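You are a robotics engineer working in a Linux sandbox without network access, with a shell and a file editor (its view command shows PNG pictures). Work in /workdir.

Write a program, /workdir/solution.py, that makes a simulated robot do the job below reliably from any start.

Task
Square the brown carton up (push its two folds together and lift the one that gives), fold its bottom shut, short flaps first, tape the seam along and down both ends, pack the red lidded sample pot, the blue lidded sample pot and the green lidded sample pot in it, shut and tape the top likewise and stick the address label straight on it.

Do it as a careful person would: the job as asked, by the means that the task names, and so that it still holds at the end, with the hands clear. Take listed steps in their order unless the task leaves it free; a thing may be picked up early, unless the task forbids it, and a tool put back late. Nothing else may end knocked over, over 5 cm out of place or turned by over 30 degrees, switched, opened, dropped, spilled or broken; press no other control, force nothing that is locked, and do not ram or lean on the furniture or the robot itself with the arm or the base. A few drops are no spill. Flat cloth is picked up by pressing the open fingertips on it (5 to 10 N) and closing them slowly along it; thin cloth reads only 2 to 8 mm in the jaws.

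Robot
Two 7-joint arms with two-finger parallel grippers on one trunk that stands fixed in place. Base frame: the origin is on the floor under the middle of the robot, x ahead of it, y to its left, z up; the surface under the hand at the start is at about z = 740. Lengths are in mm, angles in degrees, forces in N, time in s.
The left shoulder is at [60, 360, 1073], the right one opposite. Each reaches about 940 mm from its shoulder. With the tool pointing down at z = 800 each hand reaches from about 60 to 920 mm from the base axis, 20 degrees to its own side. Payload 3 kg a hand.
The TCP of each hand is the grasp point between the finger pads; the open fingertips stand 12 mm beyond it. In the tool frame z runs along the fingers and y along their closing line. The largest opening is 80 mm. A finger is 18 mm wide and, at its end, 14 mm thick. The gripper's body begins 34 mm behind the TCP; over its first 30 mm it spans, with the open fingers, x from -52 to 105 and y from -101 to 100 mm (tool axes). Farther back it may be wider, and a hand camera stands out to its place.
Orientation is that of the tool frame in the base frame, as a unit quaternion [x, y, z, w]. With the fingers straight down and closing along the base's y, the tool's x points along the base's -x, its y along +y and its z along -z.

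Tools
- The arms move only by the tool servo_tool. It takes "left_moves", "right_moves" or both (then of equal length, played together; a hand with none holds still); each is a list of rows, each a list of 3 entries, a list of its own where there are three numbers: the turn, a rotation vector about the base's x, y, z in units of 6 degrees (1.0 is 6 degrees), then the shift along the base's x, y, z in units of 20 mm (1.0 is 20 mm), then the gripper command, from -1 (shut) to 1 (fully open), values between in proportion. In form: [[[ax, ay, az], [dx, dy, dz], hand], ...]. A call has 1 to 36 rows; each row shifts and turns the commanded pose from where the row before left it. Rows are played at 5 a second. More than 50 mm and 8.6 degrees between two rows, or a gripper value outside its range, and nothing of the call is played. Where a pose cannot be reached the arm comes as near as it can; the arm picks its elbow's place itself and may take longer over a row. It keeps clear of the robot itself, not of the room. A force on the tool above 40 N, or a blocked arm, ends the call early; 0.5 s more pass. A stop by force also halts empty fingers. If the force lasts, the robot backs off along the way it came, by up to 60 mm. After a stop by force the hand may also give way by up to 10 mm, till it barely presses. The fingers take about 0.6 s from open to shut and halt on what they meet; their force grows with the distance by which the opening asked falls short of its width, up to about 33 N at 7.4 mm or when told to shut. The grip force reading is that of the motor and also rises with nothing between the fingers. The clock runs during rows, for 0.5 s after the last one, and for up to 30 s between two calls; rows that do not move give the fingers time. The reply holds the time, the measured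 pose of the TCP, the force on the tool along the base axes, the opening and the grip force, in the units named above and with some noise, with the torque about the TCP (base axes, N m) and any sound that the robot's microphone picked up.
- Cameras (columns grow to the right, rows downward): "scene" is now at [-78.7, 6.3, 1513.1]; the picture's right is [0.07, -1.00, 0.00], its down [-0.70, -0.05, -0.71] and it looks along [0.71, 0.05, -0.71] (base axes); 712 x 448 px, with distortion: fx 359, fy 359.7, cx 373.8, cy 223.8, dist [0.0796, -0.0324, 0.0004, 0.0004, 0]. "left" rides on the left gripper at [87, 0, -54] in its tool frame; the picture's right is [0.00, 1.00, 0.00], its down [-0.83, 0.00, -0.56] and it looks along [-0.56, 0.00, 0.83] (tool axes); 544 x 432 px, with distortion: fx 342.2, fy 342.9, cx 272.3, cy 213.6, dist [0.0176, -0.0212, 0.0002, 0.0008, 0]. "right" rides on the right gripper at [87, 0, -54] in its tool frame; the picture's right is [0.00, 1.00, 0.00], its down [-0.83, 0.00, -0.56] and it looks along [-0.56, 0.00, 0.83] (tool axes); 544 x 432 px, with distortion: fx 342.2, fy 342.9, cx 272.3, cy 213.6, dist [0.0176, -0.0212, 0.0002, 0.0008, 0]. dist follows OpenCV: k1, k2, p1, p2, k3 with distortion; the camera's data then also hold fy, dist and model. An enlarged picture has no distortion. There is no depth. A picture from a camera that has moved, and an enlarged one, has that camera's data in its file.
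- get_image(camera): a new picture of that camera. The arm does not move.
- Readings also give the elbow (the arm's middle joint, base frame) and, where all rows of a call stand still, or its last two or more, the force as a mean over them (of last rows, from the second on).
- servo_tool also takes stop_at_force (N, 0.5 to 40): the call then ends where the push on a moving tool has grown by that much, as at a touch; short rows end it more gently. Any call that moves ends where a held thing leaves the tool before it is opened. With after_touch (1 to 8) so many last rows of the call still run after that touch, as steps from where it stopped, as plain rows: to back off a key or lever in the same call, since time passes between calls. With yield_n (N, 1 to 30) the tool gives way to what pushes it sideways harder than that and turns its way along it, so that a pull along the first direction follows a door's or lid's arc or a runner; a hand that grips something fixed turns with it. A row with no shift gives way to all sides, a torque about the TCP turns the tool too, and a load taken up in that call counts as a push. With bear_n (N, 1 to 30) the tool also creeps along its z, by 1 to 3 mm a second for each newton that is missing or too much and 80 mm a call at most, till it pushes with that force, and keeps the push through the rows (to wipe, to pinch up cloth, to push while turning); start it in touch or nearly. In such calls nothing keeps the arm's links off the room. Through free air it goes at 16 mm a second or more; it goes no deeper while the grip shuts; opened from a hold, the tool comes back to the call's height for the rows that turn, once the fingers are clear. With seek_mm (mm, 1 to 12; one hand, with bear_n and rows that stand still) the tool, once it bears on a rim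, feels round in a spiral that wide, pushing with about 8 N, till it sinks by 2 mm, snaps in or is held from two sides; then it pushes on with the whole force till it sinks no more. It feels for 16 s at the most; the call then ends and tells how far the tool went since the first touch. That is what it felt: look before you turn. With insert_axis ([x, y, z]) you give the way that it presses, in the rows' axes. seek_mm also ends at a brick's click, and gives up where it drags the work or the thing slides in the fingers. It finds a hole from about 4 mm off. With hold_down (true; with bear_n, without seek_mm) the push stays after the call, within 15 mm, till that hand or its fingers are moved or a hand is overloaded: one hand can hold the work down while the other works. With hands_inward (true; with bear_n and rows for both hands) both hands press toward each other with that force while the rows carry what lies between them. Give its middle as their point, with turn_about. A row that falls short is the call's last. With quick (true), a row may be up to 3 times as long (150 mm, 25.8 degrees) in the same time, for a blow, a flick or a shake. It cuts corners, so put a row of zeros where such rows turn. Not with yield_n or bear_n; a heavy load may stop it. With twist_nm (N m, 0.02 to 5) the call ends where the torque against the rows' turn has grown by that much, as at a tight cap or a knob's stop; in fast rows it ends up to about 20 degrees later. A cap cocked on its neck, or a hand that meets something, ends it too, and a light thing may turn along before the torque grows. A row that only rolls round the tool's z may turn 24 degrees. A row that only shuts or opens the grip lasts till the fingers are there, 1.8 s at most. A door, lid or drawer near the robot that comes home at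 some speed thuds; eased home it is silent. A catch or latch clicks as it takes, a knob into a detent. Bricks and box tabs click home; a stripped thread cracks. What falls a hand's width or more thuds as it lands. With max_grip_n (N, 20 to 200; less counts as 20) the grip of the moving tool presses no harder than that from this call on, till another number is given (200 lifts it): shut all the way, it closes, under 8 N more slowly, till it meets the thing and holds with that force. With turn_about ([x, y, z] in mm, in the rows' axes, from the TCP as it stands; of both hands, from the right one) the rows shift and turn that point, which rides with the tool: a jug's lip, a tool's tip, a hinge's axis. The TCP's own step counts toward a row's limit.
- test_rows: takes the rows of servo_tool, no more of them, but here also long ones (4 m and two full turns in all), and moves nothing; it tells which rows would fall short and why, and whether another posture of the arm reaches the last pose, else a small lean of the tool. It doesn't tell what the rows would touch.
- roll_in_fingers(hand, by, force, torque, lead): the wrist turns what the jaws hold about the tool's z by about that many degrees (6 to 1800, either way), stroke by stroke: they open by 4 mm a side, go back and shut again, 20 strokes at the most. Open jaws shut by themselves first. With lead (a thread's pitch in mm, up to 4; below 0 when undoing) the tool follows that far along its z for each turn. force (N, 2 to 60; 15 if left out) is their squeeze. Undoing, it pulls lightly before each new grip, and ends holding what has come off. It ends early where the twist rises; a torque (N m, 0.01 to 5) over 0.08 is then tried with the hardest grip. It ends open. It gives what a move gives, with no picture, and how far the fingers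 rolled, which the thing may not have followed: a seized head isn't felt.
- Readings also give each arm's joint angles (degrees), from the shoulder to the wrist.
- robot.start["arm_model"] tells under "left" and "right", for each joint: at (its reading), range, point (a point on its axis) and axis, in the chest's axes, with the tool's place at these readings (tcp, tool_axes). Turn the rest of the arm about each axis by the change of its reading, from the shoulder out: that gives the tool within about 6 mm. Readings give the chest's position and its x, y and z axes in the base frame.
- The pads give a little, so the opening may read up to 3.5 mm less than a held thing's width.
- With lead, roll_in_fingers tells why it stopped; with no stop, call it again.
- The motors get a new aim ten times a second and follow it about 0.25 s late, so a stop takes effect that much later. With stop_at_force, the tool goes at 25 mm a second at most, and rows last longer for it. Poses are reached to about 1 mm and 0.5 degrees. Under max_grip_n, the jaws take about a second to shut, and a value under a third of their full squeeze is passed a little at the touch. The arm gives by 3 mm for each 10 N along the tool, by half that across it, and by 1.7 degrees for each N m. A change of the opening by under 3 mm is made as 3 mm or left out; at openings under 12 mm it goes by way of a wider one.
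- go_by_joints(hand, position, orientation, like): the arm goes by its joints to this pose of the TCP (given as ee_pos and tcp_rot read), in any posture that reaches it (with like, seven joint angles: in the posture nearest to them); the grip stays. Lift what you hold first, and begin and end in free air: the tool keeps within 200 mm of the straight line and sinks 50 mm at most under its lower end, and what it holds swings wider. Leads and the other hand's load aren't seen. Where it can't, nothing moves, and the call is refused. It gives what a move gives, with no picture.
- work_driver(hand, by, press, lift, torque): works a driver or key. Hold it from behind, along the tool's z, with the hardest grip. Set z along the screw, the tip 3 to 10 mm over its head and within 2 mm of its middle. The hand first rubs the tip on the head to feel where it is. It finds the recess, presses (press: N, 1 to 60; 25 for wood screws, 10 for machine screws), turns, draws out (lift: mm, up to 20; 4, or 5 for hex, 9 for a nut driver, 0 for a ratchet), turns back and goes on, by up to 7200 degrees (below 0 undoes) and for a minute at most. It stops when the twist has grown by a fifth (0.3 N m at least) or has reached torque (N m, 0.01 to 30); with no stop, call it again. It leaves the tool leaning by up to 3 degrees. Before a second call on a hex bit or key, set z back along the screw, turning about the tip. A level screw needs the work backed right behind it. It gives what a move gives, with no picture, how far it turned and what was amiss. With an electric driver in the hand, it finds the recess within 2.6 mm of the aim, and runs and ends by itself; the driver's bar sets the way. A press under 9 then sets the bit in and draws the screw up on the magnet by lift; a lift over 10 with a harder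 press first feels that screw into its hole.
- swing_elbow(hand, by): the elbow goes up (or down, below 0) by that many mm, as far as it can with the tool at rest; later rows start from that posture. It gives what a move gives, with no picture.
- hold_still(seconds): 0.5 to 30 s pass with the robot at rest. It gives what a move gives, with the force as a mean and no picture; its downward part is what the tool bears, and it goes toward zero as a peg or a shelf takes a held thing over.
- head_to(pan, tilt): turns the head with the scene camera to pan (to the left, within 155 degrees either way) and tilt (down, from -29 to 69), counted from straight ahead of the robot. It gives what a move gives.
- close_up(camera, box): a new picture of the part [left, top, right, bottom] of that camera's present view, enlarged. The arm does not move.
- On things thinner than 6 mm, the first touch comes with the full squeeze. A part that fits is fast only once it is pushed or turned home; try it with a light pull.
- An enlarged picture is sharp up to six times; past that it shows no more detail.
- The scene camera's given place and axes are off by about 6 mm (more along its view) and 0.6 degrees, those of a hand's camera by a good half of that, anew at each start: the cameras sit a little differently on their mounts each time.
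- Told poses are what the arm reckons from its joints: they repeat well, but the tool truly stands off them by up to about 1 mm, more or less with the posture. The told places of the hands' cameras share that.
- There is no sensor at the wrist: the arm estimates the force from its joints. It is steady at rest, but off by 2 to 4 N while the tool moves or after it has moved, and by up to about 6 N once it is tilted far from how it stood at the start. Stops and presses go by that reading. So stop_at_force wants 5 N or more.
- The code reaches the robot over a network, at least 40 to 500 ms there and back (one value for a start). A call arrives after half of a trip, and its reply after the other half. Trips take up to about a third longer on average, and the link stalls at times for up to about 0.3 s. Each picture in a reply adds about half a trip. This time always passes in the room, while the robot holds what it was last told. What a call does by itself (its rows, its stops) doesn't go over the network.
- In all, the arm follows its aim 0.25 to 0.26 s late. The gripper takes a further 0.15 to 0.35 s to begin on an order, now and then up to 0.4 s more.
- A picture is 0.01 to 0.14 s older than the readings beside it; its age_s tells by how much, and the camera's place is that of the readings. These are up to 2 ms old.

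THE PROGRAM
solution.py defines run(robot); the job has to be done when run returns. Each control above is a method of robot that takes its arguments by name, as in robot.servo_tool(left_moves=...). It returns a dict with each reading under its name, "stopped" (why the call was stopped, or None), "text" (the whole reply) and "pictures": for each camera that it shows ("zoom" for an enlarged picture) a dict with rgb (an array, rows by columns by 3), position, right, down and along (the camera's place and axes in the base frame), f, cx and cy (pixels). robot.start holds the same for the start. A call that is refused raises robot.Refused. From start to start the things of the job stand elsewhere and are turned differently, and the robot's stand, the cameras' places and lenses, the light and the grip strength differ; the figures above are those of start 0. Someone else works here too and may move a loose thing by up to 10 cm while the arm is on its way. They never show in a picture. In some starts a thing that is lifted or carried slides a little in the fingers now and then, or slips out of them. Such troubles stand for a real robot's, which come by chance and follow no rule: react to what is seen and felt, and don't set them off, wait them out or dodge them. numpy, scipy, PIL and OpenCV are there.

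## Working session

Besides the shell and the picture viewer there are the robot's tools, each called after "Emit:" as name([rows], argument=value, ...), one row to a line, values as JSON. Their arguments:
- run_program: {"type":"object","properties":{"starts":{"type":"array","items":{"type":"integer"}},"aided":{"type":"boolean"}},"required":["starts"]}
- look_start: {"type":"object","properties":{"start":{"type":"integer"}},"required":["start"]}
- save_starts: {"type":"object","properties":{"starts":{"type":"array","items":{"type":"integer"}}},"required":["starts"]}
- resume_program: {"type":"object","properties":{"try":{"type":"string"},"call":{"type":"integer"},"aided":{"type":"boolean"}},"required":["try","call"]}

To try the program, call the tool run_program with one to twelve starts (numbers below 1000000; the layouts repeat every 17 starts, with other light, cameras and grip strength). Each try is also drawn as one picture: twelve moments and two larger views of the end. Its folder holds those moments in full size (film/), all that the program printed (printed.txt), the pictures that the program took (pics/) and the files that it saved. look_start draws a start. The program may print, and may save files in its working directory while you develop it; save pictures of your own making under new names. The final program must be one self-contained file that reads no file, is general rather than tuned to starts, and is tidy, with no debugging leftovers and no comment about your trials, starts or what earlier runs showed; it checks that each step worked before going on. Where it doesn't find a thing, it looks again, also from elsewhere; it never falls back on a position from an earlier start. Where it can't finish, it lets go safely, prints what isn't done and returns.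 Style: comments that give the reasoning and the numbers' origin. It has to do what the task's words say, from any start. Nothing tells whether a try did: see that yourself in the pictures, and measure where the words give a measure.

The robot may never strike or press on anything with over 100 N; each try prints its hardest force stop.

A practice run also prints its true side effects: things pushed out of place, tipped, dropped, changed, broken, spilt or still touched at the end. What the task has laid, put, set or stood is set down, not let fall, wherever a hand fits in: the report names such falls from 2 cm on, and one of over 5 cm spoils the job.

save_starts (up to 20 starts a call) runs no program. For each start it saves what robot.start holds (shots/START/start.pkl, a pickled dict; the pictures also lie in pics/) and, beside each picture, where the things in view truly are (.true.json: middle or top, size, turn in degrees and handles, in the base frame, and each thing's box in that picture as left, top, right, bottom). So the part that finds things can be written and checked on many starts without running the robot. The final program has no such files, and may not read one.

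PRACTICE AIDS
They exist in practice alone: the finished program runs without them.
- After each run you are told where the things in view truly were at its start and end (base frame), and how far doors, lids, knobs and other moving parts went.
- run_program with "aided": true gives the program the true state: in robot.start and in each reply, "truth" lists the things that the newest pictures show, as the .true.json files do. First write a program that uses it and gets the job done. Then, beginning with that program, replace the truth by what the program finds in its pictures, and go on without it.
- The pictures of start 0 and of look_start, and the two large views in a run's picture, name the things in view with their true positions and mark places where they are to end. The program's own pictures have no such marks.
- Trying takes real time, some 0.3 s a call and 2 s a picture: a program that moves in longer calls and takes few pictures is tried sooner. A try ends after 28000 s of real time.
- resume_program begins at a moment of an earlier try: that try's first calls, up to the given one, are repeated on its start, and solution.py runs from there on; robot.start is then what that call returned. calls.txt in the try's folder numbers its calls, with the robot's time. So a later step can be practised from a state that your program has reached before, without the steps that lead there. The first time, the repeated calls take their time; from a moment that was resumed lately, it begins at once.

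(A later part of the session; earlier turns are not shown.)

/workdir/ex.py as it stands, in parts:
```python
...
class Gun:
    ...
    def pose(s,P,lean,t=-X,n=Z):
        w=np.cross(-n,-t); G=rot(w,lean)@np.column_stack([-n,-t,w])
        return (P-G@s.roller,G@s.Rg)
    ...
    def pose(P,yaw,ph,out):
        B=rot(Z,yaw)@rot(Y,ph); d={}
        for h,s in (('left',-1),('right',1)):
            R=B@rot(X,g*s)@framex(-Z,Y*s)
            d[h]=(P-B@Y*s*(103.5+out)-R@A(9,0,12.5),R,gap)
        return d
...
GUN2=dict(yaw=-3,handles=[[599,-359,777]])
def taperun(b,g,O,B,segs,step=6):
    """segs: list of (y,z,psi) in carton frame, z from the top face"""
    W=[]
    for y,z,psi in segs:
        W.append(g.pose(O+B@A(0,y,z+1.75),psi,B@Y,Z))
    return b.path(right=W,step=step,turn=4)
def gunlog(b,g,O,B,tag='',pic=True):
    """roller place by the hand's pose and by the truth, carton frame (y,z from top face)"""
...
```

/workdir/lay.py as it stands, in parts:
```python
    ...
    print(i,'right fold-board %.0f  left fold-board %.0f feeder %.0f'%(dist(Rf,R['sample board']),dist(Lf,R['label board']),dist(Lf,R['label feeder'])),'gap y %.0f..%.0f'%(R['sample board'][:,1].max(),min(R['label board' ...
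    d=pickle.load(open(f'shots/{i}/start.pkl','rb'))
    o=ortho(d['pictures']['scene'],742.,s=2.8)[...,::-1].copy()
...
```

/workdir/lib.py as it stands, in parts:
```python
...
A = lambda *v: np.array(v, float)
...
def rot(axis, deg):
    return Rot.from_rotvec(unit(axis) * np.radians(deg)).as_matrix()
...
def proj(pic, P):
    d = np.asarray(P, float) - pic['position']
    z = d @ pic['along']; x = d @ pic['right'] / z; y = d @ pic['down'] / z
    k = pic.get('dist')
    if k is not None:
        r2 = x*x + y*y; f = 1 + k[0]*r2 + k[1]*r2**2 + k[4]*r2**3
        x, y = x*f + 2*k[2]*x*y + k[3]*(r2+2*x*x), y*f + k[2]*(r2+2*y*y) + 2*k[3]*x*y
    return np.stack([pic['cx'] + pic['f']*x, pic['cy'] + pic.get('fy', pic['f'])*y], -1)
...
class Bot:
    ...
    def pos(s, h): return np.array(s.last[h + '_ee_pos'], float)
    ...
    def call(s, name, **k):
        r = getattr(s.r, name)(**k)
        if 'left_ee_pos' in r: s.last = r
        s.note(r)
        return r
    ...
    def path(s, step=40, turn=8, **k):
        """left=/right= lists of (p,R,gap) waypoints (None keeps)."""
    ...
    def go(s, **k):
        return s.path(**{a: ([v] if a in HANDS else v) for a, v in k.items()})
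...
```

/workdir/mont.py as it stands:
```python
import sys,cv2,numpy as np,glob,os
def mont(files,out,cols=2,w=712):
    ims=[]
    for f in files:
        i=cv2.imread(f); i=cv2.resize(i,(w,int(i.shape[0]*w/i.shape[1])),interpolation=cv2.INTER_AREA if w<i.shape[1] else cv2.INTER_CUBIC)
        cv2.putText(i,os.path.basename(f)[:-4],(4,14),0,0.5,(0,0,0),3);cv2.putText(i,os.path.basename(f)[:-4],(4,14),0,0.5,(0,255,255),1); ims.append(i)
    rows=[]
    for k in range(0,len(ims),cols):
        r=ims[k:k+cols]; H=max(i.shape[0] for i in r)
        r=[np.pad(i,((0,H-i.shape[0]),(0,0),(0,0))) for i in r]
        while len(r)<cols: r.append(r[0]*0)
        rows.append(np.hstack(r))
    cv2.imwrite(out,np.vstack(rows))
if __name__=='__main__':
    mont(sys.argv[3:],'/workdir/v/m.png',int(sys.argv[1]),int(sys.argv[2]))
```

Emit:
resume_program(try="031_start2", call=78, aided=true)

```text
start 2: the program ran to its end; ended at 161 s after 22 calls; force stops 0; side effects: wc gun is still touched; wc carton back bottom is still touched; wc carton front bottom is still touched; picture: runs/032_start2/film.png
truly, at the start (base frame, mm): brown carton middle [674.0, 77.0, 742.0], turned -83.0 degrees; red lidded sample pot middle [582.0, -216.0, 770.0], turned -93.0 degrees; brown carton inside top [624.0, 71.0, 813.0], turned -83.0 degrees; blue lidded sample pot middle [662.0, -220.0, 770.0], turned -93.0 degrees; green lidded sample pot middle [741.0, -224.0, 770.0], turned -93.0 degrees; address label middle [712.0, 337.0, 823.0], turned -101.0 degrees; red tape gun middle [694.0, -347.0, 777.0], turned -3.0 degrees; sample board middle [703.0, -308.0, 744.0], turned -93.0 degrees; brown carton left bottom flap middle [583.0, 97.0, 748.0], turned to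 0.0 degrees (shut 90.0, open 0.0); label feeder middle [745.0, 331.0, 785.0], turned -101.0 degrees; brown carton left wall middle [670.0, 107.0, 748.0], turned to 2.0 degrees (shut 90.0, open 0.0); brown carton front bottom flap middle [583.0, 66.0, 742.0], turned to 0.0 degrees (shut 90.0, open 0.0); brown carton right bottom flap middle [607.0, -102.0, 744.0], turned to -0.0 degrees (shut 90.0, open 0.0); brown carton back bottom flap middle [600.0, -73.0, 751.0], turned to 0.0 degrees (shut 90.0, open 0.0); label board middle [729.0, 334.0, 744.0], turned -101.0 degrees; brown carton right wall middle [694.0, -92.0, 744.0], turned to 2.0 degrees (shut 90.0, open 0.0)
truly, at the end (base frame, mm): brown carton middle [557.0, 27.0, 866.0], turned -94.0 degrees; red lidded sample pot middle [582.0, -216.0, 770.0], turned -93.0 degrees; brown carton inside top [629.0, 22.0, 916.0], turned -94.0 degrees; blue lidded sample pot middle [662.0, -220.0, 770.0], turned -93.0 degrees; green lidded sample pot middle [740.0, -225.0, 770.0], turned -93.0 degrees; address label middle [712.0, 337.0, 823.0], turned -101.0 degrees; brown carton left bottom flap middle [632.0, 86.0, 917.0], turned to 91.1 degrees (shut 90.0, open 0.0); red tape gun middle [621.0, -106.0, 1050.0], turned 85.0 degrees; brown carton left wall middle [636.0, 121.0, 866.0], turned to 88.0 degrees (shut 90.0, open 0.0); brown carton front bottom flap middle [593.0, 24.0, 922.0], turned to 90.4 degrees (shut 90.0, open 0.0); brown carton back bottom flap middle [665.0, 15.0, 922.0], turned to 90.4 degrees (shut 90.0, open 0.0); brown carton back wall middle [700.0, 12.0, 866.0], turned to 92.0 degrees (shut 90.0, open 0.0); brown carton right bottom flap middle [625.0, -46.0, 918.0], turned to 91.0 degrees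 (shut 90.0, open 0.0); brown carton left top flap middle [636.0, 121.0, 779.0], turned to 0.0 degrees (shut 90.0, open 0.0); brown carton right wall middle [622.0, -82.0, 866.0], turned to 88.0 degrees (shut 90.0, open 0.0); brown carton front top flap middle [558.0, 27.0, 775.0], turned to 0.9 degrees (shut 90.0, open 0.0)
truly, parts that move: brown carton left bottom flap turns from 90 (shut) to 0 (open) degrees: 0 at the start, 0 to 91.1 on the way, 91.1 at the end; brown carton left wall turns from 90 (shut) to 0 (open) degrees: 2 at the start, 2 to 88.1 on the way, 88 at the end; brown carton front bottom flap turns from 90 (shut) to 0 (open) degrees: 0 at the start, 0 to 90.4 on the way, 90.4 at the end; brown carton right bottom flap turns from 90 (shut) to 0 (open) degrees: -0 at the start, -0 to 91.1 on the way, 91 at the end; brown carton back bottom flap turns from 90 (shut) to 0 (open) degrees: 0 at the start, 0 to 90.4 on the way, 90.4 at the end; brown carton right wall turns from 90 (shut) to 0 (open) degrees: 2 at the start, 2 to 88.1 on the way, 88 at the end; brown carton back wall turns from 90 (shut) to 0 (open) degrees: 91.9 at the start, 91.9 to 92 on the way, 92 at the end; brown carton left top flap turns from 90 (shut) to 0 (open) degrees: 0 at the start, 0 to 0 on the way, 0 at the end
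(-125, -55, -35) t142 hand:[  -0.4 -126.4  -56.8] F[ 1.4  2.4 -2.4] g21.8 L[-3.9  2.8 12.4] truepsi -33.9 handpsi -34.2 f=90.4 b=90.4 []
(-118, -55, -35) t143 hand:[   1.6 -119.7  -55.3] F[ 1.2  2.2 -2.1] g21.8 L[-3.2  1.9 11.7]
(-114, -55, -35) t144 hand:[   1.  -115.8  -55.8] F[ 1.1  1.5 -2.5] g21.8 L[-3.2  1.9 11.8]
(-110, -55, -35) t144 hand:[   1.5 -115.4  -58.2] F[ 1.2 -1.4 -2. ] g21.8 L[-3.   2.3 11.6]
(-110, -40, -35) t146 hand:[   1.  -115.1  -43.3] F[ 0.6 -1.5 -4.1] g21.8 L[-2.6  3.3 11.4]
(-110, -20, -35) t147 hand:[   1.4 -114.5  -23. ] F[ 2.  -1.3 -4.2] g21.8 L[-2.7  3.7 12.5] truepsi -33.3 handpsi -34.0 f=90.4 b=90.4 []
(-110, -8, -35) t148 hand:[   1.5 -114.2  -10.5] F[ 1.1 -1.5 -4.3] g21.8 L[-3.3  3.2 12.9]
(-110, 2, -35) t150 hand:[   2.1 -112.8    1.8] F[ 0.7  0.8 -1.9] g21.8 L[-2.2  2.4 12.3]
(-108, 8, -35) t151 hand:[   1.4 -108.8    7.6] F[ 1.9  2.7 -2.9] g21.8 L[-2.4  2.2 12.2] truepsi -34.4 handpsi -34.9 f=90.4 b=90.4 []
(-102, 12, -30) t152 hand:[   0.4 -102.2   11.6] F[ 1.5  2.7 -3.3] g21.8 L[-2.2  1.6 11.9]
(-95, 12, -25) t154 hand:[ -0.5 -95.4  11.7] F[ 2.3  1.6 -2.9] g21.8 L[-2.7  2.  13. ] truepsi -24.3 handpsi -24.8 f=90.4 b=90.4 []
(-85, 11, -20) t156 hand:[ -0.3 -84.7  11.7] F[0.6 2.7 0.2] g21.8 L[-2.5  2.  12.5]
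(-70, 10, -20) t158 hand:[  0.  -69.3  11.8] F[1.2 2.4 0.1] g21.8 L[-2.5  1.7 12.7] truepsi -20.0 handpsi -20.3 f=90.4 b=90.4 []
(-50, 9, -20) t160 hand:[ -0.7 -48.1  11.4] F[0.7 0.8 4.8] g21.8 L[-2.4  2.4 12.4]
(-30, 9, -20) t161 hand:[ -0.7 -28.2  11.5] F[1.6 0.4 4.4] g21.8 L[-2.3  1.9 12.4] truepsi -20.6 handpsi -20.8 f=90.4 b=90.4 []
```

```bash
cd /workdir; ./lm 2 700 zoom '$!{N;N};p' ; python3 mont.py 2 700 $(ls runs/032*/pics/*zoom.png | tail -4)
```

```text
(no output)
```

View /workdir/v/m.png

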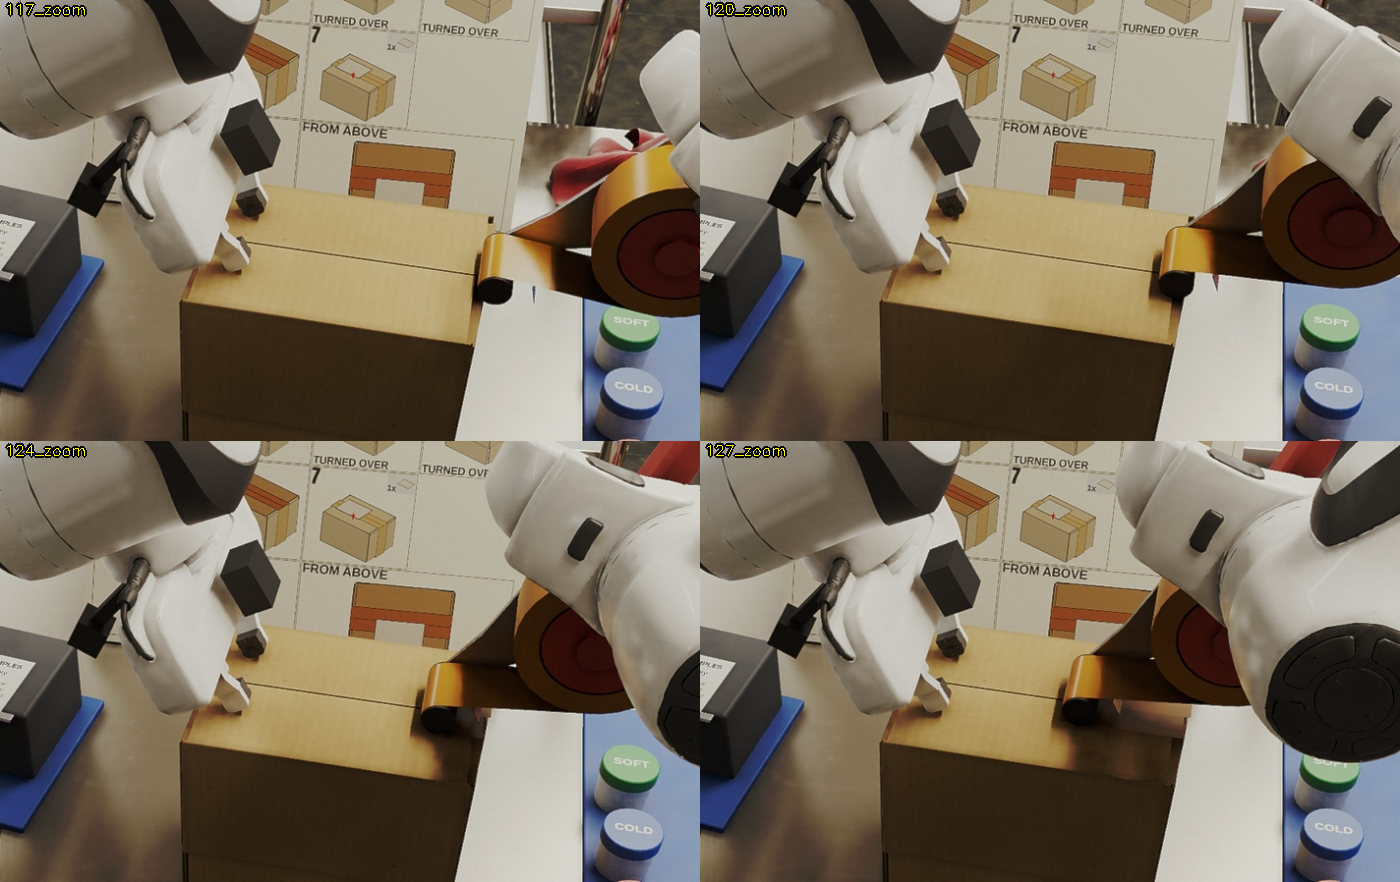

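```bash
cd /workdir; cat > solution.py <<'E'
exec(open('/workdir/ex.py').read())
def run(robot):
    b = Bot(robot); b.g['left']=50; b.T['red tape gun']=GUN2
    g=Gun(b)
    O=A(629,19.5,922); B=rot(Z,-4)
    b.cmd['right']=g.pose(O+B@A(0,-30,9+1.75),-20,B@Y,Z)
    def L(): b.call('get_image',camera='left')
    def M(y,z,psi,pic=True,step=4):
        r=taperun(b,g,O,B,[(y,z,psi)],step); gunlog(b,g,O,B,str((y,z,psi)),pic)
        t=[l for l in r['text'].split('\n') if 'ound' in l]
        if t: print(t)
    b.go(left=(b.pos('left')+A(0,15,30),),step=10); gunlog(b,g,O,B,'left off')
    b.go(left=(b.pos('left')+A(0,80,60),None,80)); L()
    M(0,9,-20); M(15,20,-20,False); M(35,25,-20); L(); M(45,9,-20,False); M(60,9,-20); L()
    for p in (-35,-45,-52,-58): M(60,10,p,p==-58)
    M(60,25,-58); M(60,60,-40); M(-30,90,-30,step=15); L()
E
```

```text
(no output)
```

Emit:
resume_program(try="032_start2", call=100, aided=true)

```text
start 2: the program ran to its end; ended at 192 s after 27 calls; force stops 2, the hardest at 44 N; side effects: wc gun is still touched; picture: runs/033_start2/film.png
truly, at the start (base frame, mm): brown carton middle [674.0, 77.0, 742.0], turned -83.0 degrees; red lidded sample pot middle [582.0, -216.0, 770.0], turned -93.0 degrees; brown carton inside top [624.0, 71.0, 813.0], turned -83.0 degrees; blue lidded sample pot middle [662.0, -220.0, 770.0], turned -93.0 degrees; green lidded sample pot middle [741.0, -224.0, 770.0], turned -93.0 degrees; address label middle [712.0, 337.0, 823.0], turned -101.0 degrees; red tape gun middle [694.0, -347.0, 777.0], turned -3.0 degrees; sample board middle [703.0, -308.0, 744.0], turned -93.0 degrees; brown carton left bottom flap middle [583.0, 97.0, 748.0], turned to 0.0 degrees (shut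 90.0, open 0.0); label feeder middle [745.0, 331.0, 785.0], turned -101.0 degrees; brown carton left wall middle [670.0, 107.0, 748.0], turned to 2.0 degrees (shut 90.0, open 0.0); brown carton front bottom flap middle [583.0, 66.0, 742.0], turned to 0.0 degrees (shut 90.0, open 0.0); brown carton right bottom flap middle [607.0, -102.0, 744.0], turned to -0.0 degrees (shut 90.0, open 0.0); brown carton back bottom flap middle [600.0, -73.0, 751.0], turned to 0.0 degrees (shut 90.0, open 0.0); label board middle [729.0, 334.0, 744.0], turned -101.0 degrees; brown carton right wall middle [694.0, -92.0, 744.0], turned to 2.0 degrees (shut 90.0, open 0.0)
truly, at the end (base frame, mm): brown carton middle [556.0, 27.0, 866.0], turned -94.0 degrees; red lidded sample pot middle [582.0, -216.0, 770.0], turned -93.0 degrees; brown carton inside top [628.0, 22.0, 916.0], turned -94.0 degrees; blue lidded sample pot middle [662.0, -220.0, 770.0], turned -93.0 degrees; green lidded sample pot middle [740.0, -225.0, 770.0], turned -93.0 degrees; address label middle [712.0, 337.0, 823.0], turned -101.0 degrees; red tape gun middle [620.0, -126.0, 1113.0], turned 86.0 degrees; brown carton left bottom flap middle [631.0, 86.0, 918.0], turned to 91.1 degrees (shut 90.0, open 0.0); brown carton left wall middle [635.0, 121.0, 866.0], turned to 88.0 degrees (shut 90.0, open 0.0); brown carton front bottom flap middle [592.0, 24.0, 922.0], turned to 90.4 degrees (shut 90.0, open 0.0); brown carton back bottom flap middle [663.0, 15.0, 922.0], turned to 90.4 degrees (shut 90.0, open 0.0); brown carton back wall middle [699.0, 12.0, 866.0], turned to 92.0 degrees (shut 90.0, open 0.0); brown carton left top flap middle [635.0, 121.0, 779.0], turned to 0.0 degrees (shut 90.0, open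 0.0); brown carton right bottom flap middle [624.0, -46.0, 918.0], turned to 91.0 degrees (shut 90.0, open 0.0); label feeder middle [745.0, 331.0, 785.0], turned -101.0 degrees; brown carton right wall middle [621.0, -82.0, 866.0], turned to 88.0 degrees (shut 90.0, open 0.0)
truly, parts that move: brown carton left bottom flap turns from 90 (shut) to 0 (open) degrees: 0 at the start, 0 to 91.1 on the way, 91.1 at the end; brown carton left wall turns from 90 (shut) to 0 (open) degrees: 2 at the start, 2 to 88.1 on the way, 88 at the end; brown carton front bottom flap turns from 90 (shut) to 0 (open) degrees: 0 at the start, 0 to 90.4 on the way, 90.4 at the end; brown carton right bottom flap turns from 90 (shut) to 0 (open) degrees: -0 at the start, -0 to 91.1 on the way, 91 at the end; brown carton back bottom flap turns from 90 (shut) to 0 (open) degrees: 0 at the start, 0 to 90.4 on the way, 90.4 at the end; brown carton right wall turns from 90 (shut) to 0 (open) degrees: 2 at the start, 2 to 88.1 on the way, 88 at the end; brown carton back wall turns from 90 (shut) to 0 (open) degrees: 91.9 at the start, 91.9 to 92 on the way, 92 at the end; brown carton left top flap turns from 90 (shut) to 0 (open) degrees: 0 at the start, 0 to 0 on the way, 0 at the end
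left off t163 hand:[  0.  -28.5  11.3] F[0.3 2.8 1.9] g21.8 L[-2.5  1.6 -0.2] truepsi -20.6 handpsi -20.8 f=90.4 b=90.4 []
(0, 9, -20) t166 hand:[ 0.5  0.7 11. ] F[1.7 2.3 2.7] g21.8 L[-1.8  1.  -0.5] truepsi -21.2 handpsi -20.6 f=90.4 b=90.4 []
(15, 20, -20) t169 hand:[ 0.8 13.4 19.2] F[ 2.3  1.8 -1.8] g21.8 L[-2.1  1.2 -0.5]
(35, 25, -20) t170 hand:[ 0.2 33.  24.7] F[ 1.8  1.3 -2.2] g21.8 L[-1.5  1.1 -0.6] truepsi -19.9 handpsi -19.8 f=90.4 b=90.4 []
(45, 9, -20) t172 hand:[-0.4 45.5 11.6] F[1.5 1.5 3.2] g21.8 L[-1.5  1.1 -0.4]
(60, 9, -20) t174 hand:[-0.2 60.2 11.6] F[0.8 2.9 3. ] g21.8 L[-1.4  1.3 -0.5] truepsi -20.6 handpsi -20.7 b=90.4 f=90.4 []
(60, 10, -35) t177 hand:[-0.8 59.2 11. ] F[2.1 3.4 1.1] g21.8 L[-1.4  1.6 -0.6]
(60, 10, -45) t179 hand:[ 2.7 57.9 24. ] F[ 0.2 -1.1 30.2] g21.8 L[-1.4  1.4 -0.7]
   STOP in row 3 (right hand): the force on the tool passed its limit at 42
(60, 10, -52) t180 hand:[ 5.9 56.8 27.5] F[1.4 2.2 2.9] g21.8 L[-1.6  3.  -1. ]
   STOP in row 7 (right hand): the force on the tool passed its limit at 44
(60, 10, -58) t182 hand:[10.5 58.6 39.3] F[-0.6  1.5  3.7] g21.8 L[-1.3  3.   0.1] truepsi -54.4 handpsi -54.0 b=90.4 f=90.4 []
(60, 25, -58) t184 hand:[ 7.6 59.5 47.2] F[ 2.  -5.4 37.8] g23.0 L[-2.   2.4  0.5] truepsi -64.2 handpsi -60.6 b=90.4 f=90.4 []
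(60, 60, -40) t190 hand:[ 0.3 60.1 60.4] F[ 2.2  2.2 -2.3] g21.8 L[-2.   2.3  0.4] truepsi -39.8 handpsi -40.2 f=90.4 b=90.4 []
(-30, 90, -30) t192 hand:[ -0.9 -28.5  91.3] F[ 0.3  4.6 -3.7] g21.8 L[-1.   1.2  0. ] truepsi -30.4 handpsi -30.7 f=90.4 b=90.4 []
```

```bash
cd /workdir; python3 mont.py 3 560 $(ls runs/033*/pics/*.png | grep -E 'zoom|left' | tail -11)
```

```text
(no output)
```

View /workdir/v/m.png

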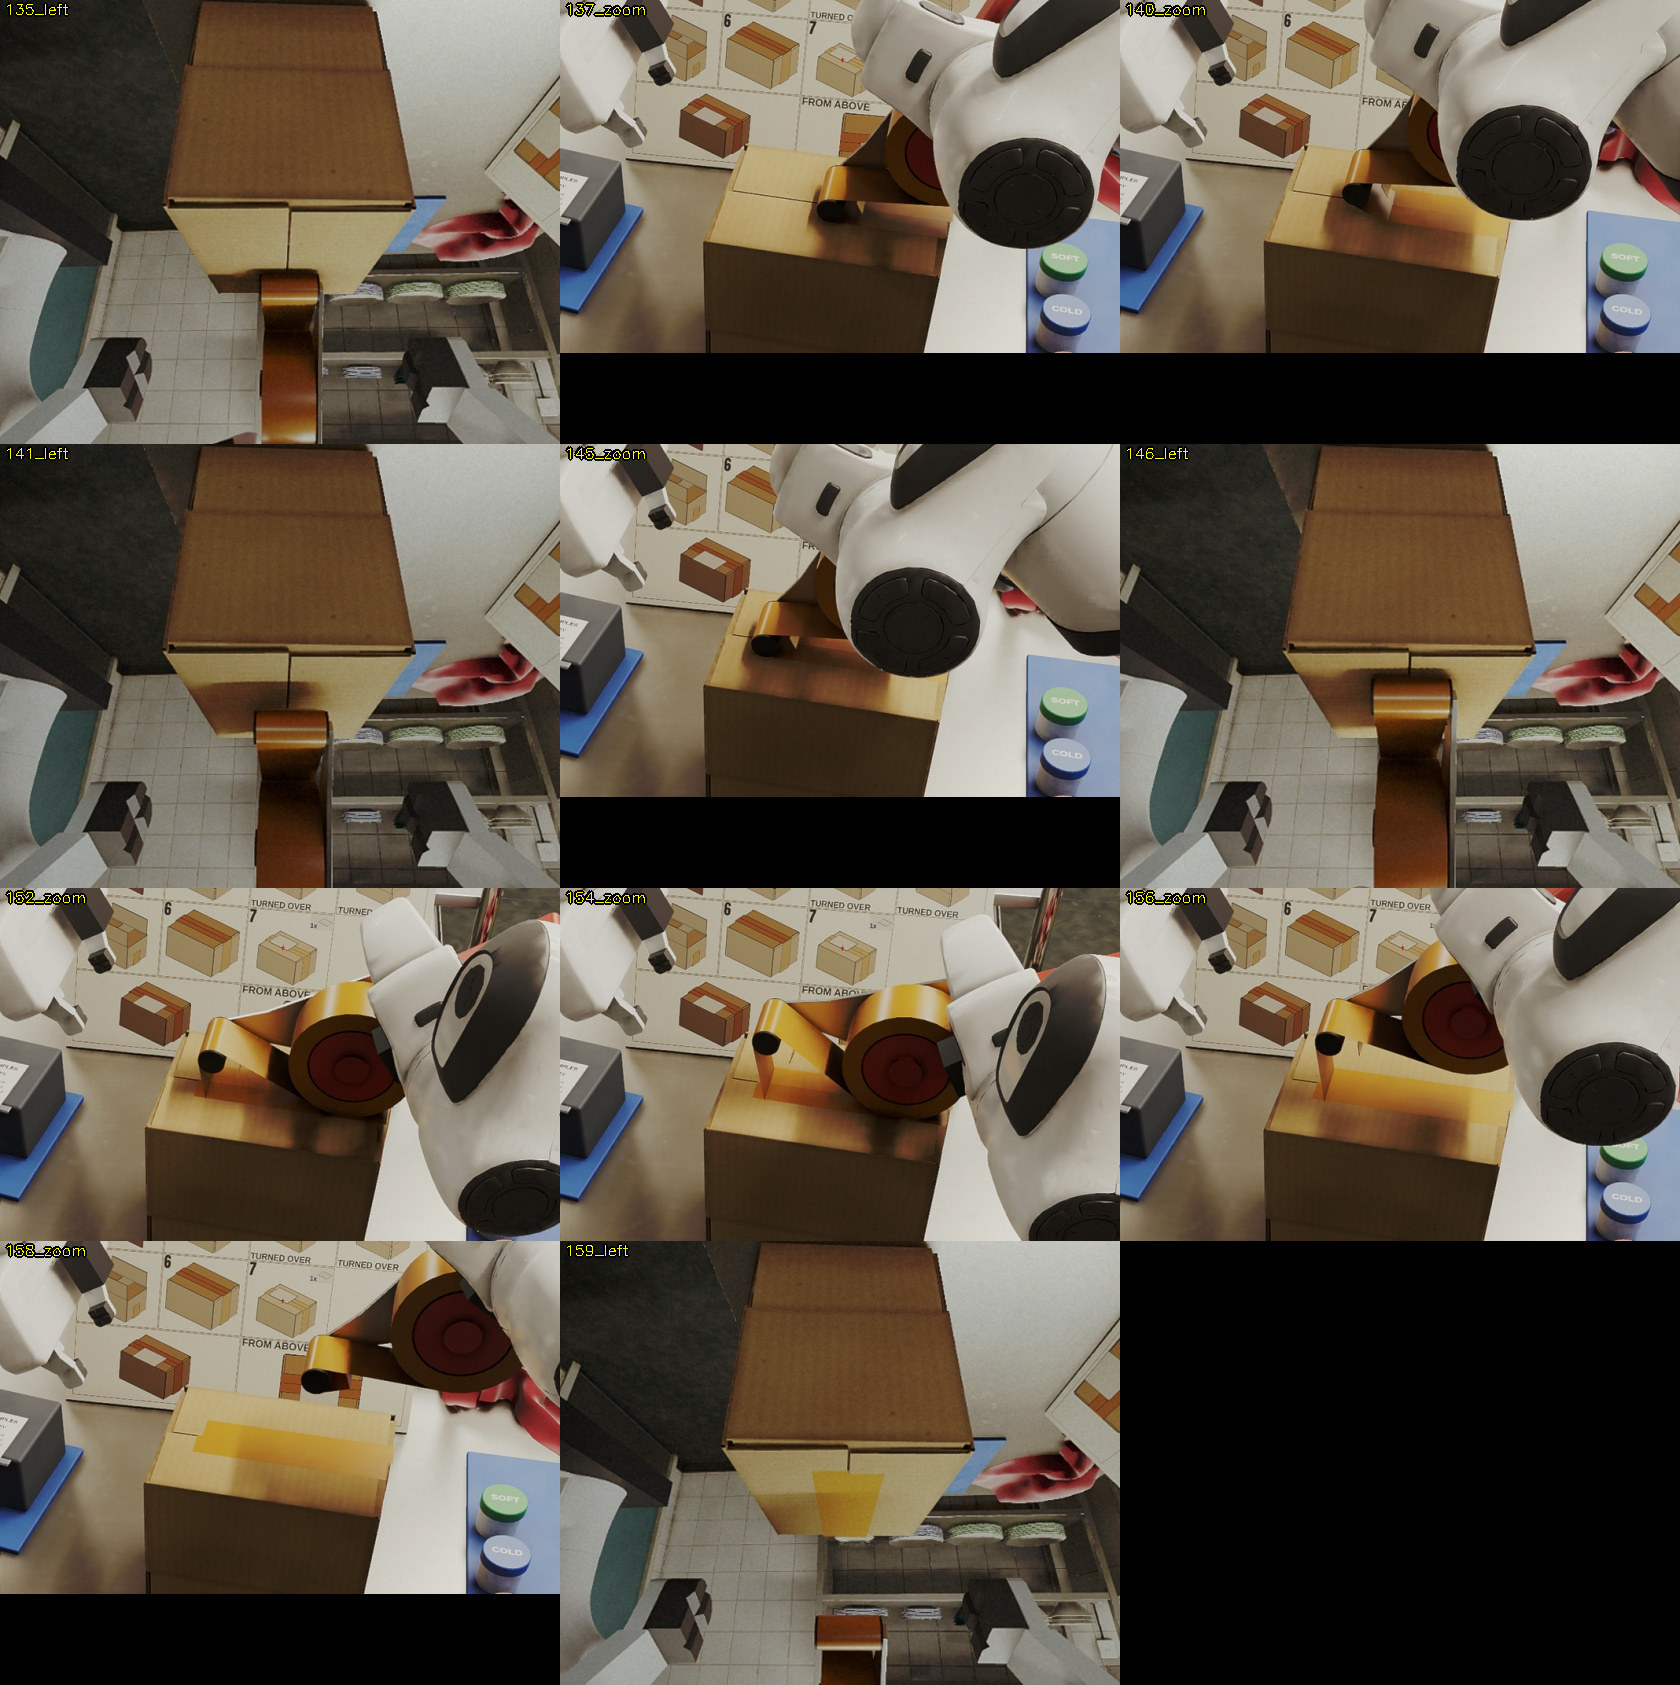

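```bash
cd /workdir; tail -27 runs/033_start2/calls.txt | tr '\n' ';'; cat > solution.py <<'E'
exec(open('/workdir/ex.py').read())
def run(robot):
    b = Bot(robot); b.T['red tape gun']=GUN2
    g=Gun(b)
    O=A(628,19.5,922); B=rot(Z,-4)
    def L(): b.call('get_image',camera='left')
    def M(y,z,psi,pic=True,step=4):
        r=taperun(b,g,O,B,[(y,z,psi)],step); gunlog(b,g,O,B,str((y,z,psi)),pic)
        t=[l[:150] for l in r['text'].split('\n') if not l.startswith(('left_','right_','time','chest','head'))]
        if t: print('     ',t)
        if pic: print('     ',b.T['brown carton']['centre'],b.T['brown carton']['yaw'],b.T['brown carton']['tilt'])
    b.path(left=[([640,330,1080],),([640,480,1080],)])
    M(60,9,0,False); M(95,10,10); M(104,10,25,False); M(112,5,40,False); M(114,-5,45); M(113.5,-30,45,False); M(113,-55,45)
    print(b.last['right_joint angles'])
    M(114,-55,38); M(116,-55,30); M(135,-50,35); M(150,0,30)
    M(40,80,0,step=20)
    b.go(left=([640,260,980],)); L()
E
```

```text
101 162.6 s servo_tool;102 162.7 s get_image;103 162.8 s close_up;104 164.0 s servo_tool;105 164.0 s get_image;106 166.2 s servo_tool;107 166.3 s close_up;108 168.6 s servo_tool;109 170.4 s servo_tool;110 170.4 s close_up;111 170.5 s get_image;112 172.1 s servo_tool;113 173.5 s servo_tool;114 173.6 s close_up;115 173.7 s get_image;116 176.8 s servo_tool;117 179.2 s servo_tool;118 180.3 s servo_tool;119 182.2 s servo_tool;120 182.3 s close_up;121 184.3 s servo_tool;122 184.3 s close_up;123 189.7 s servo_tool;124 189.8 s close_up;125 191.6 s servo_tool;126 191.6 s close_up;127 191.7 s get_image;
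```

Emit:
resume_program(try="033_start2", call=115, aided=true)

```text
start 2: the program ran to its end; ended at 213 s after 24 calls; force stops 0; side effects: wc gun is still touched; picture: runs/034_start2/film.png
truly, at the start (base frame, mm): brown carton middle [674.0, 77.0, 742.0], turned -83.0 degrees; red lidded sample pot middle [582.0, -216.0, 770.0], turned -93.0 degrees; brown carton inside top [624.0, 71.0, 813.0], turned -83.0 degrees; blue lidded sample pot middle [662.0, -220.0, 770.0], turned -93.0 degrees; green lidded sample pot middle [741.0, -224.0, 770.0], turned -93.0 degrees; address label middle [712.0, 337.0, 823.0], turned -101.0 degrees; red tape gun middle [694.0, -347.0, 777.0], turned -3.0 degrees; sample board middle [703.0, -308.0, 744.0], turned -93.0 degrees; brown carton left bottom flap middle [583.0, 97.0, 748.0], turned to 0.0 degrees (shut 90.0, open 0.0); label feeder middle [745.0, 331.0, 785.0], turned -101.0 degrees; brown carton left wall middle [670.0, 107.0, 748.0], turned to 2.0 degrees (shut 90.0, open 0.0); brown carton front bottom flap middle [583.0, 66.0, 742.0], turned to 0.0 degrees (shut 90.0, open 0.0); brown carton right bottom flap middle [607.0, -102.0, 744.0], turned to -0.0 degrees (shut 90.0, open 0.0); brown carton back bottom flap middle [600.0, -73.0, 751.0], turned to 0.0 degrees (shut 90.0, open 0.0); label board middle [729.0, 334.0, 744.0], turned -101.0 degrees; brown carton right wall middle [694.0, -92.0, 744.0], turned to 2.0 degrees (shut 90.0, open 0.0)
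truly, at the end (base frame, mm): brown carton middle [556.0, 17.0, 866.0], turned -93.0 degrees; red lidded sample pot middle [582.0, -216.0, 770.0], turned -93.0 degrees; brown carton inside top [628.0, 13.0, 916.0], turned -93.0 degrees; blue lidded sample pot middle [662.0, -220.0, 770.0], turned -93.0 degrees; green lidded sample pot middle [740.0, -225.0, 770.0], turned -93.0 degrees; address label middle [712.0, 337.0, 823.0], turned -101.0 degrees; red tape gun middle [631.0, 8.0, 1145.0], turned -99.0 degrees; brown carton left wall middle [634.0, 112.0, 866.0], turned to 88.0 degrees (shut 90.0, open 0.0); brown carton left bottom flap middle [630.0, 76.0, 918.0], turned to 91.1 degrees (shut 90.0, open 0.0); label feeder middle [745.0, 331.0, 785.0], turned -101.0 degrees; brown carton left top flap middle [634.0, 112.0, 779.0], turned to 0.0 degrees (shut 90.0, open 0.0); brown carton front bottom flap middle [592.0, 15.0, 922.0], turned to 90.4 degrees (shut 90.0, open 0.0); brown carton back bottom flap middle [664.0, 6.0, 922.0], turned to 90.3 degrees (shut 90.0, open 0.0); label board middle [729.0, 334.0, 744.0], turned -101.0 degrees; brown carton back wall middle [699.0, 4.0, 866.0], turned to 92.0 degrees (shut 90.0, open 0.0); brown carton right bottom flap middle [625.0, -56.0, 918.0], turned to 90.8 degrees (shut 90.0, open 0.0)
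truly, parts that move: brown carton left bottom flap turns from 90 (shut) to 0 (open) degrees: 0 at the start, 0 to 91.1 on the way, 91.1 at the end; brown carton left wall turns from 90 (shut) to 0 (open) degrees: 2 at the start, 2 to 88 on the way, 88 at the end; brown carton front bottom flap turns from 90 (shut) to 0 (open) degrees: 0 at the start, 0 to 90.4 on the way, 90.4 at the end; brown carton right bottom flap turns from 90 (shut) to 0 (open) degrees: -0 at the start, -0 to 91 on the way, 90.8 at the end; brown carton back bottom flap turns from 90 (shut) to 0 (open) degrees: 0 at the start, 0 to 90.4 on the way, 90.3 at the end; brown carton right wall turns from 90 (shut) to 0 (open) degrees: 2 at the start, 2 to 88 on the way, 88 at the end; brown carton back wall turns from 90 (shut) to 0 (open) degrees: 92 at the start, 92 to 92 on the way, 92 at the end; brown carton left top flap turns from 90 (shut) to 0 (open) degrees: 0 at the start, 0 to 0 on the way, 0 at the end
w a turn about the tool's z of: [280.0, -150.0]"]
(95, 10, 10) t184 hand:[-0.  91.5 11. ] F[-0.   1.6  7.5] g21.8 L[-3.2  1.7  0.7] truepsi 11.5 handpsi 11.0 f=90.4 b=90.4 []
      ["right joints allow a turn about the tool's z of: [280.0, -130.0]", 'heard: rip, rip']
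      [557.0, 30.0, 869.0] -94.0 90
(104, 10, 25) t188 hand:[ 0.6 98.2 10.9] F[0.7 1.4 4.1] g21.8 L[-2.9  1.8  1.5]
      ["right joints allow a turn about the tool's z of: [270.0, -110.0]"]
(112, 5, 40) t192 hand:[  0.8 104.9  10.5] F[0.5 2.5 7.2] g21.8 L[-3.3  2.1  1.8]
      ["right joints allow a turn about the tool's z of: [270.0, -90.0]"]
(114, -5, 45) t194 hand:[  1.  111.3  -4.4] F[ 1.8  1.2 -2.1] g21.8 L[-3.3  1.9  0.9] truepsi 46.5 handpsi 45.8 f=90.4 b=90.3 []
      ["right joints allow a turn about the tool's z of: [270.0, -90.0]"]
      [557.0, 22.0, 866.0] -94.0 90
(113.5, -30, 45) t196 hand:[  0.6 111.5 -28.9] F[ 1.4  1.8 -0.8] g21.8 L[-3.1  1.4  0.9]
      ["right joints allow a turn about the tool's z of: [270.0, -90.0]"]
(113, -55, 45) t198 hand:[  1.5 111.1 -55. ] F[ 2.2  2.7 -2.2] g21.8 L[-2.8  1.6  1.1] truepsi 46.0 handpsi 45.7 f=90.4 b=90.3 []
      ["right joints allow a turn about the tool's z of: [270.0, -90.0]"]
      [556.0, 21.0, 866.0] -94.0 90
[76.3, 60.0, -36.9, 62.0, -58.2, 54.9, -117.2]
(114, -55, 38) t200 hand:[  2.9 109.  -53.3] F[ 1.   3.5 -2.9] g21.8 L[-2.7  1.3  0.6] truepsi 39.1 handpsi 39.3 f=90.4 b=90.3 []
      ["right joints allow a turn about the tool's z of: [270.0, -100.0]"]
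      [556.0, 18.0, 866.0] -93.0 90
(116, -55, 30) t202 hand:[  1.2 111.2 -54.2] F[ 1.7  3.  -1.6] g21.8 L[-2.6  1.4  0.6] truepsi 31.5 handpsi 31.3 f=90.4 b=90.3 []
      ["right joints allow a turn about the tool's z of: [270.0, -110.0]"]
      [556.0, 17.0, 866.0] -93.0 90
(135, -50, 35) t204 hand:[  2.4 131.  -49.7] F[ 1.4  1.2 -2.5] g21.8 L[-2.5  0.5  0.5] truepsi 35.7 handpsi 36.0 f=90.4 b=90.3 []
      ["right joints allow a turn about the tool's z of: [260.0, -100.0]"]
      [556.0, 17.0, 866.0] -93.0 90
(150, 0, 30) t208 hand:[  1.9 145.4   1.2] F[ 2.   2.  -3.5] g21.8 L[-2.4  0.9  0.5] truepsi 31.5 handpsi 31.3 f=90.4 b=90.3 []
      ["right joints allow a turn about the tool's z of: [260.0, -100.0]"]
      [556.0, 17.0, 866.0] -93.0 90
(40, 80, 0) t211 hand:[ 1.7 35.2 78.9] F[ 2.   3.2 -2.7] g21.8 L[-3.   1.3  0.3] truepsi 1.9 handpsi 1.4 b=90.3 f=90.4 []
      ["right joints allow a turn about the tool's z of: [180.0, -140.0]"]
      [556.0, 17.0, 866.0] -93.0 90
```

```bash
cd /workdir; python3 mont.py 3 560 $(ls runs/034*/pics/*.png | grep -E 'zoom|left' | tail -9)
```

```text
(no output)
```

View /workdir/v/m.png

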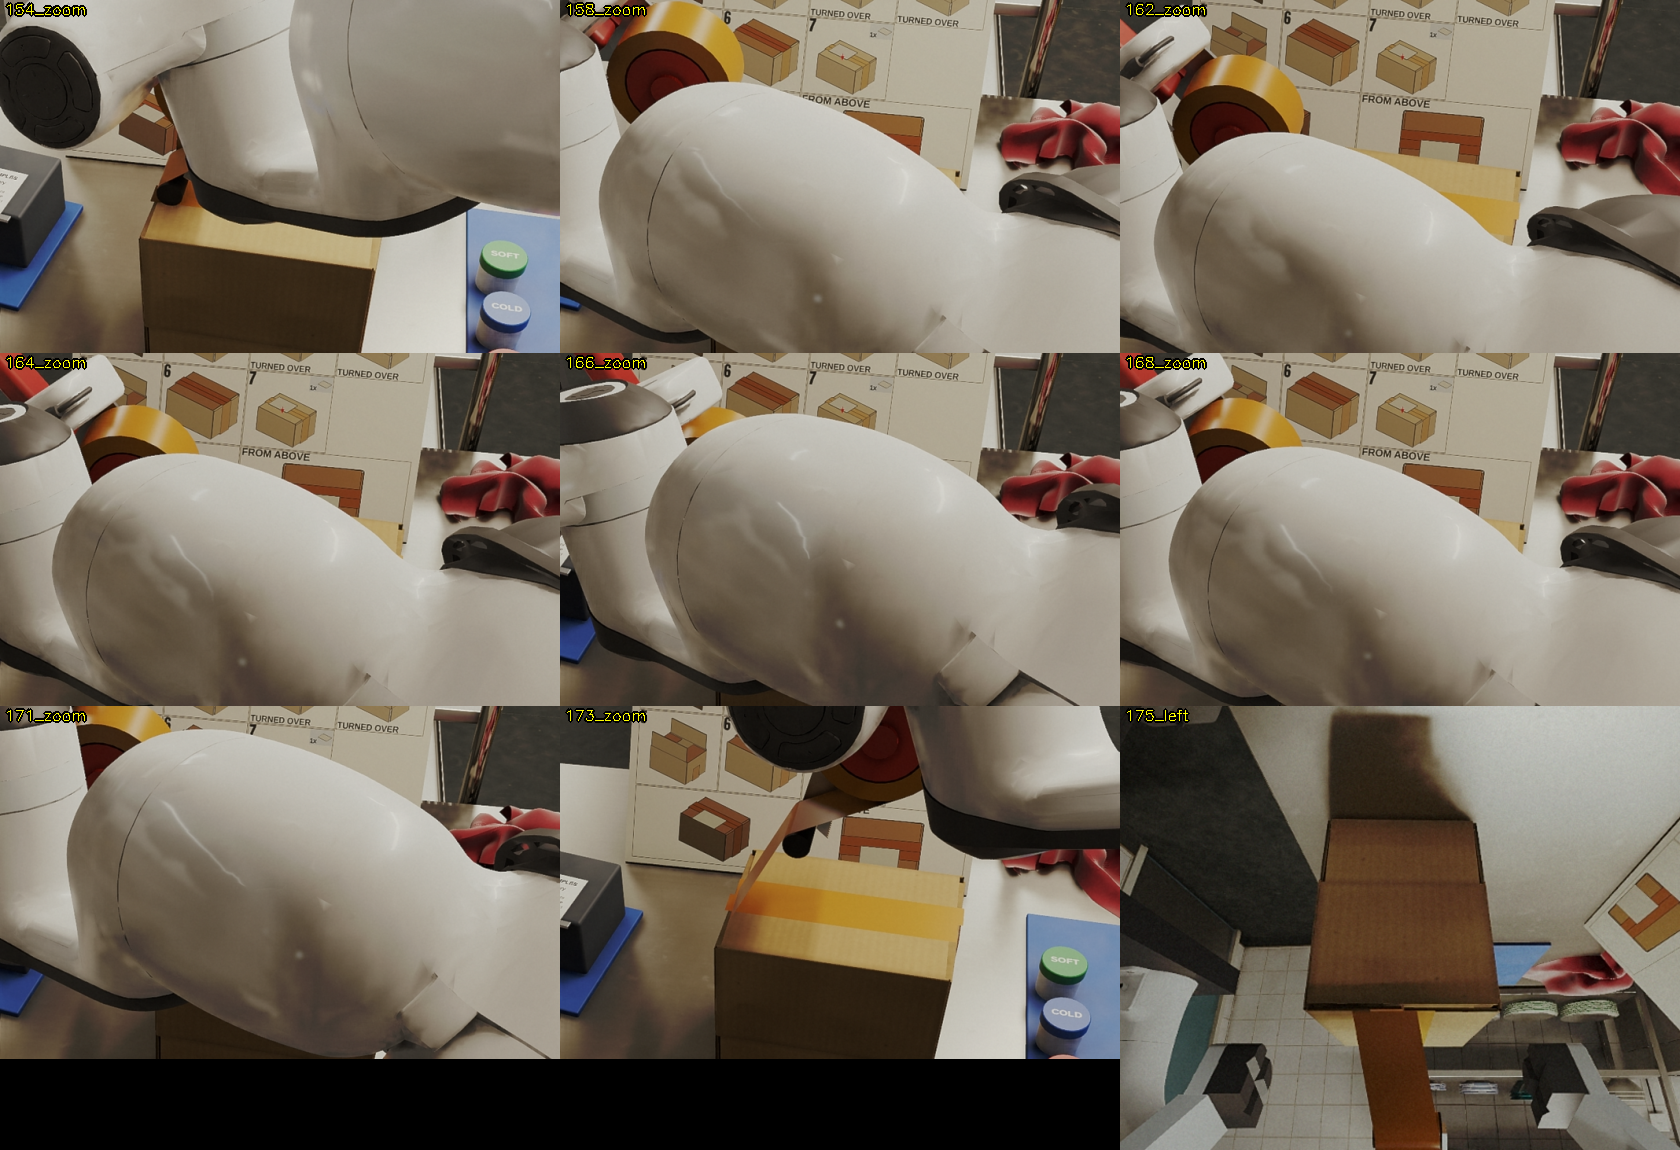

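```bash
cd /workdir; cat lay.py; cat > card.py <<'E'
exec(open('lib.py').read())
import pickle
ims=[]
for i in range(17):
    d=pickle.load(open(f'shots/{i}/start.pkl','rb')); p=d['pictures']['scene']
    xs=np.arange(1150,480,-2.5); ys=np.arange(560,-560,-2.5)
    P=np.stack([*np.meshgrid(xs,ys,indexing='ij'),np.full((len(xs),len(ys)),740.)],-1)
    uv=proj(p,P).astype(np.float32); im=cv2.remap(p['rgb'][...,::-1].copy(),uv[...,0],uv[...,1],cv2.INTER_LINEAR)
    for x in (520,800,850,900): 
        r=int((1150-x)/2.5); im[r,::6]=(0,255,255)
    for y in (-200,0,200): im[::6,int((560-y)/2.5)]=(0,255,255)
    cv2.putText(im,str(i),(5,20),0,.7,(0,0,255),2); ims.append(im)
ims+=[ims[0]*0]*3
cv2.imwrite('v/m.png',np.vstack([np.hstack(ims[k:k+4]) for k in range(0,20,4)]))
E
python3 card.py
```

```text
import json,pickle,cv2,numpy as np
exec(open('lib.py').read())
def truth(i):
    t={}
    for c in ('scene','left','right'):
        t.update({x['name']:x for x in json.load(open(f'shots/{i}/pics/000_{c}.true.json'))['things']})
    return t
def ortho(pic,z,x0=480,x1=1130,y0=-520,y1=600,s=2):
    xs=np.arange(x1,x0,-s); ys=np.arange(y1,y0,-s)
    P=np.stack(np.broadcast_arrays(xs[:,None],ys[None,:],z),-1).astype(float)
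    uv=proj(pic,P).astype(np.float32)
    return cv2.remap(pic['rgb'],uv[...,0],uv[...,1],cv2.INTER_LINEAR)
def rect(c,size,yaw):
    u=A(cosd(yaw),sind(yaw)); v=A(-u[1],u[0])
    return np.array([A(*c[:2])+a*u*size[0]/2+b*v*size[1]/2 for a,b in((1,1),(1,-1),(-1,-1),(-1,1))])
def dist(p,R): return -cv2.pointPolygonTest(R.astype(np.float32),(float(p[0]),float(p[1])),True)
if __name__=='__main__':
  ims=[]
  for i in range(17):
    t=truth(i); c=t['brown carton']; u=A(cosd(c['yaw']),sind(c['yaw'])); C=A(*c['centre'][:2])
    Lf=C-100*u; Rf=C+240*u
    t.setdefault('label feeder',dict(t['address label'],size=[120,118])); t.setdefault('label board',t['label feeder']); t.setdefault('sample board',dict(centre=np.array(t['blue lidded sample pot']['centre'])+[45,-84,0],size=[230,320],yaw=t['blue lidded sample pot']['yaw']))
    R={k:rect(t[k]['centre'],t[k]['size'],t[k]['yaw']) for k in('sample board','label board','label feeder')}
    print(i,'right fold-board %.0f  left fold-board %.0f feeder %.0f'%(dist(Rf,R['sample board']),dist(Lf,R['label board']),dist(Lf,R['label feeder'])),'gap y %.0f..%.0f'%(R['sample board'][:,1].max(),min(R['label board'][:,1].min(),R['label feeder'][:,1].min())), [k for k in t if 'carton' not in k and 'pot' not in k and 'label' not in k and 'gun' not in k and 'board' not in k])
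    d=pickle.load(open(f'shots/{i}/start.pkl','rb'))
    o=ortho(d['pictures']['scene'],742.,s=2.8)[...,::-1].copy()
    for x in range(500,1101,100): cv2.line(o,(0,int((1130-x)/2.8)),(12,int((1130-x)/2.8)),(0,0,255))
    for y in range(-500,601,100): cv2.line(o,(int((600-y)/2.8),o.shape[0]-(12 if y else 20)),(int((600-y)/2.8),o.shape[0]),(0,0,255))
    cv2.putText(o,str(i),(20,20),0,.6,(0,255,255),2); ims.append(o)
  ims=ims[1:]
  cv2.imwrite('v/m.png',np.vstack([np.hstack(ims[k:k+4]) for k in range(0,16,4)]))
```

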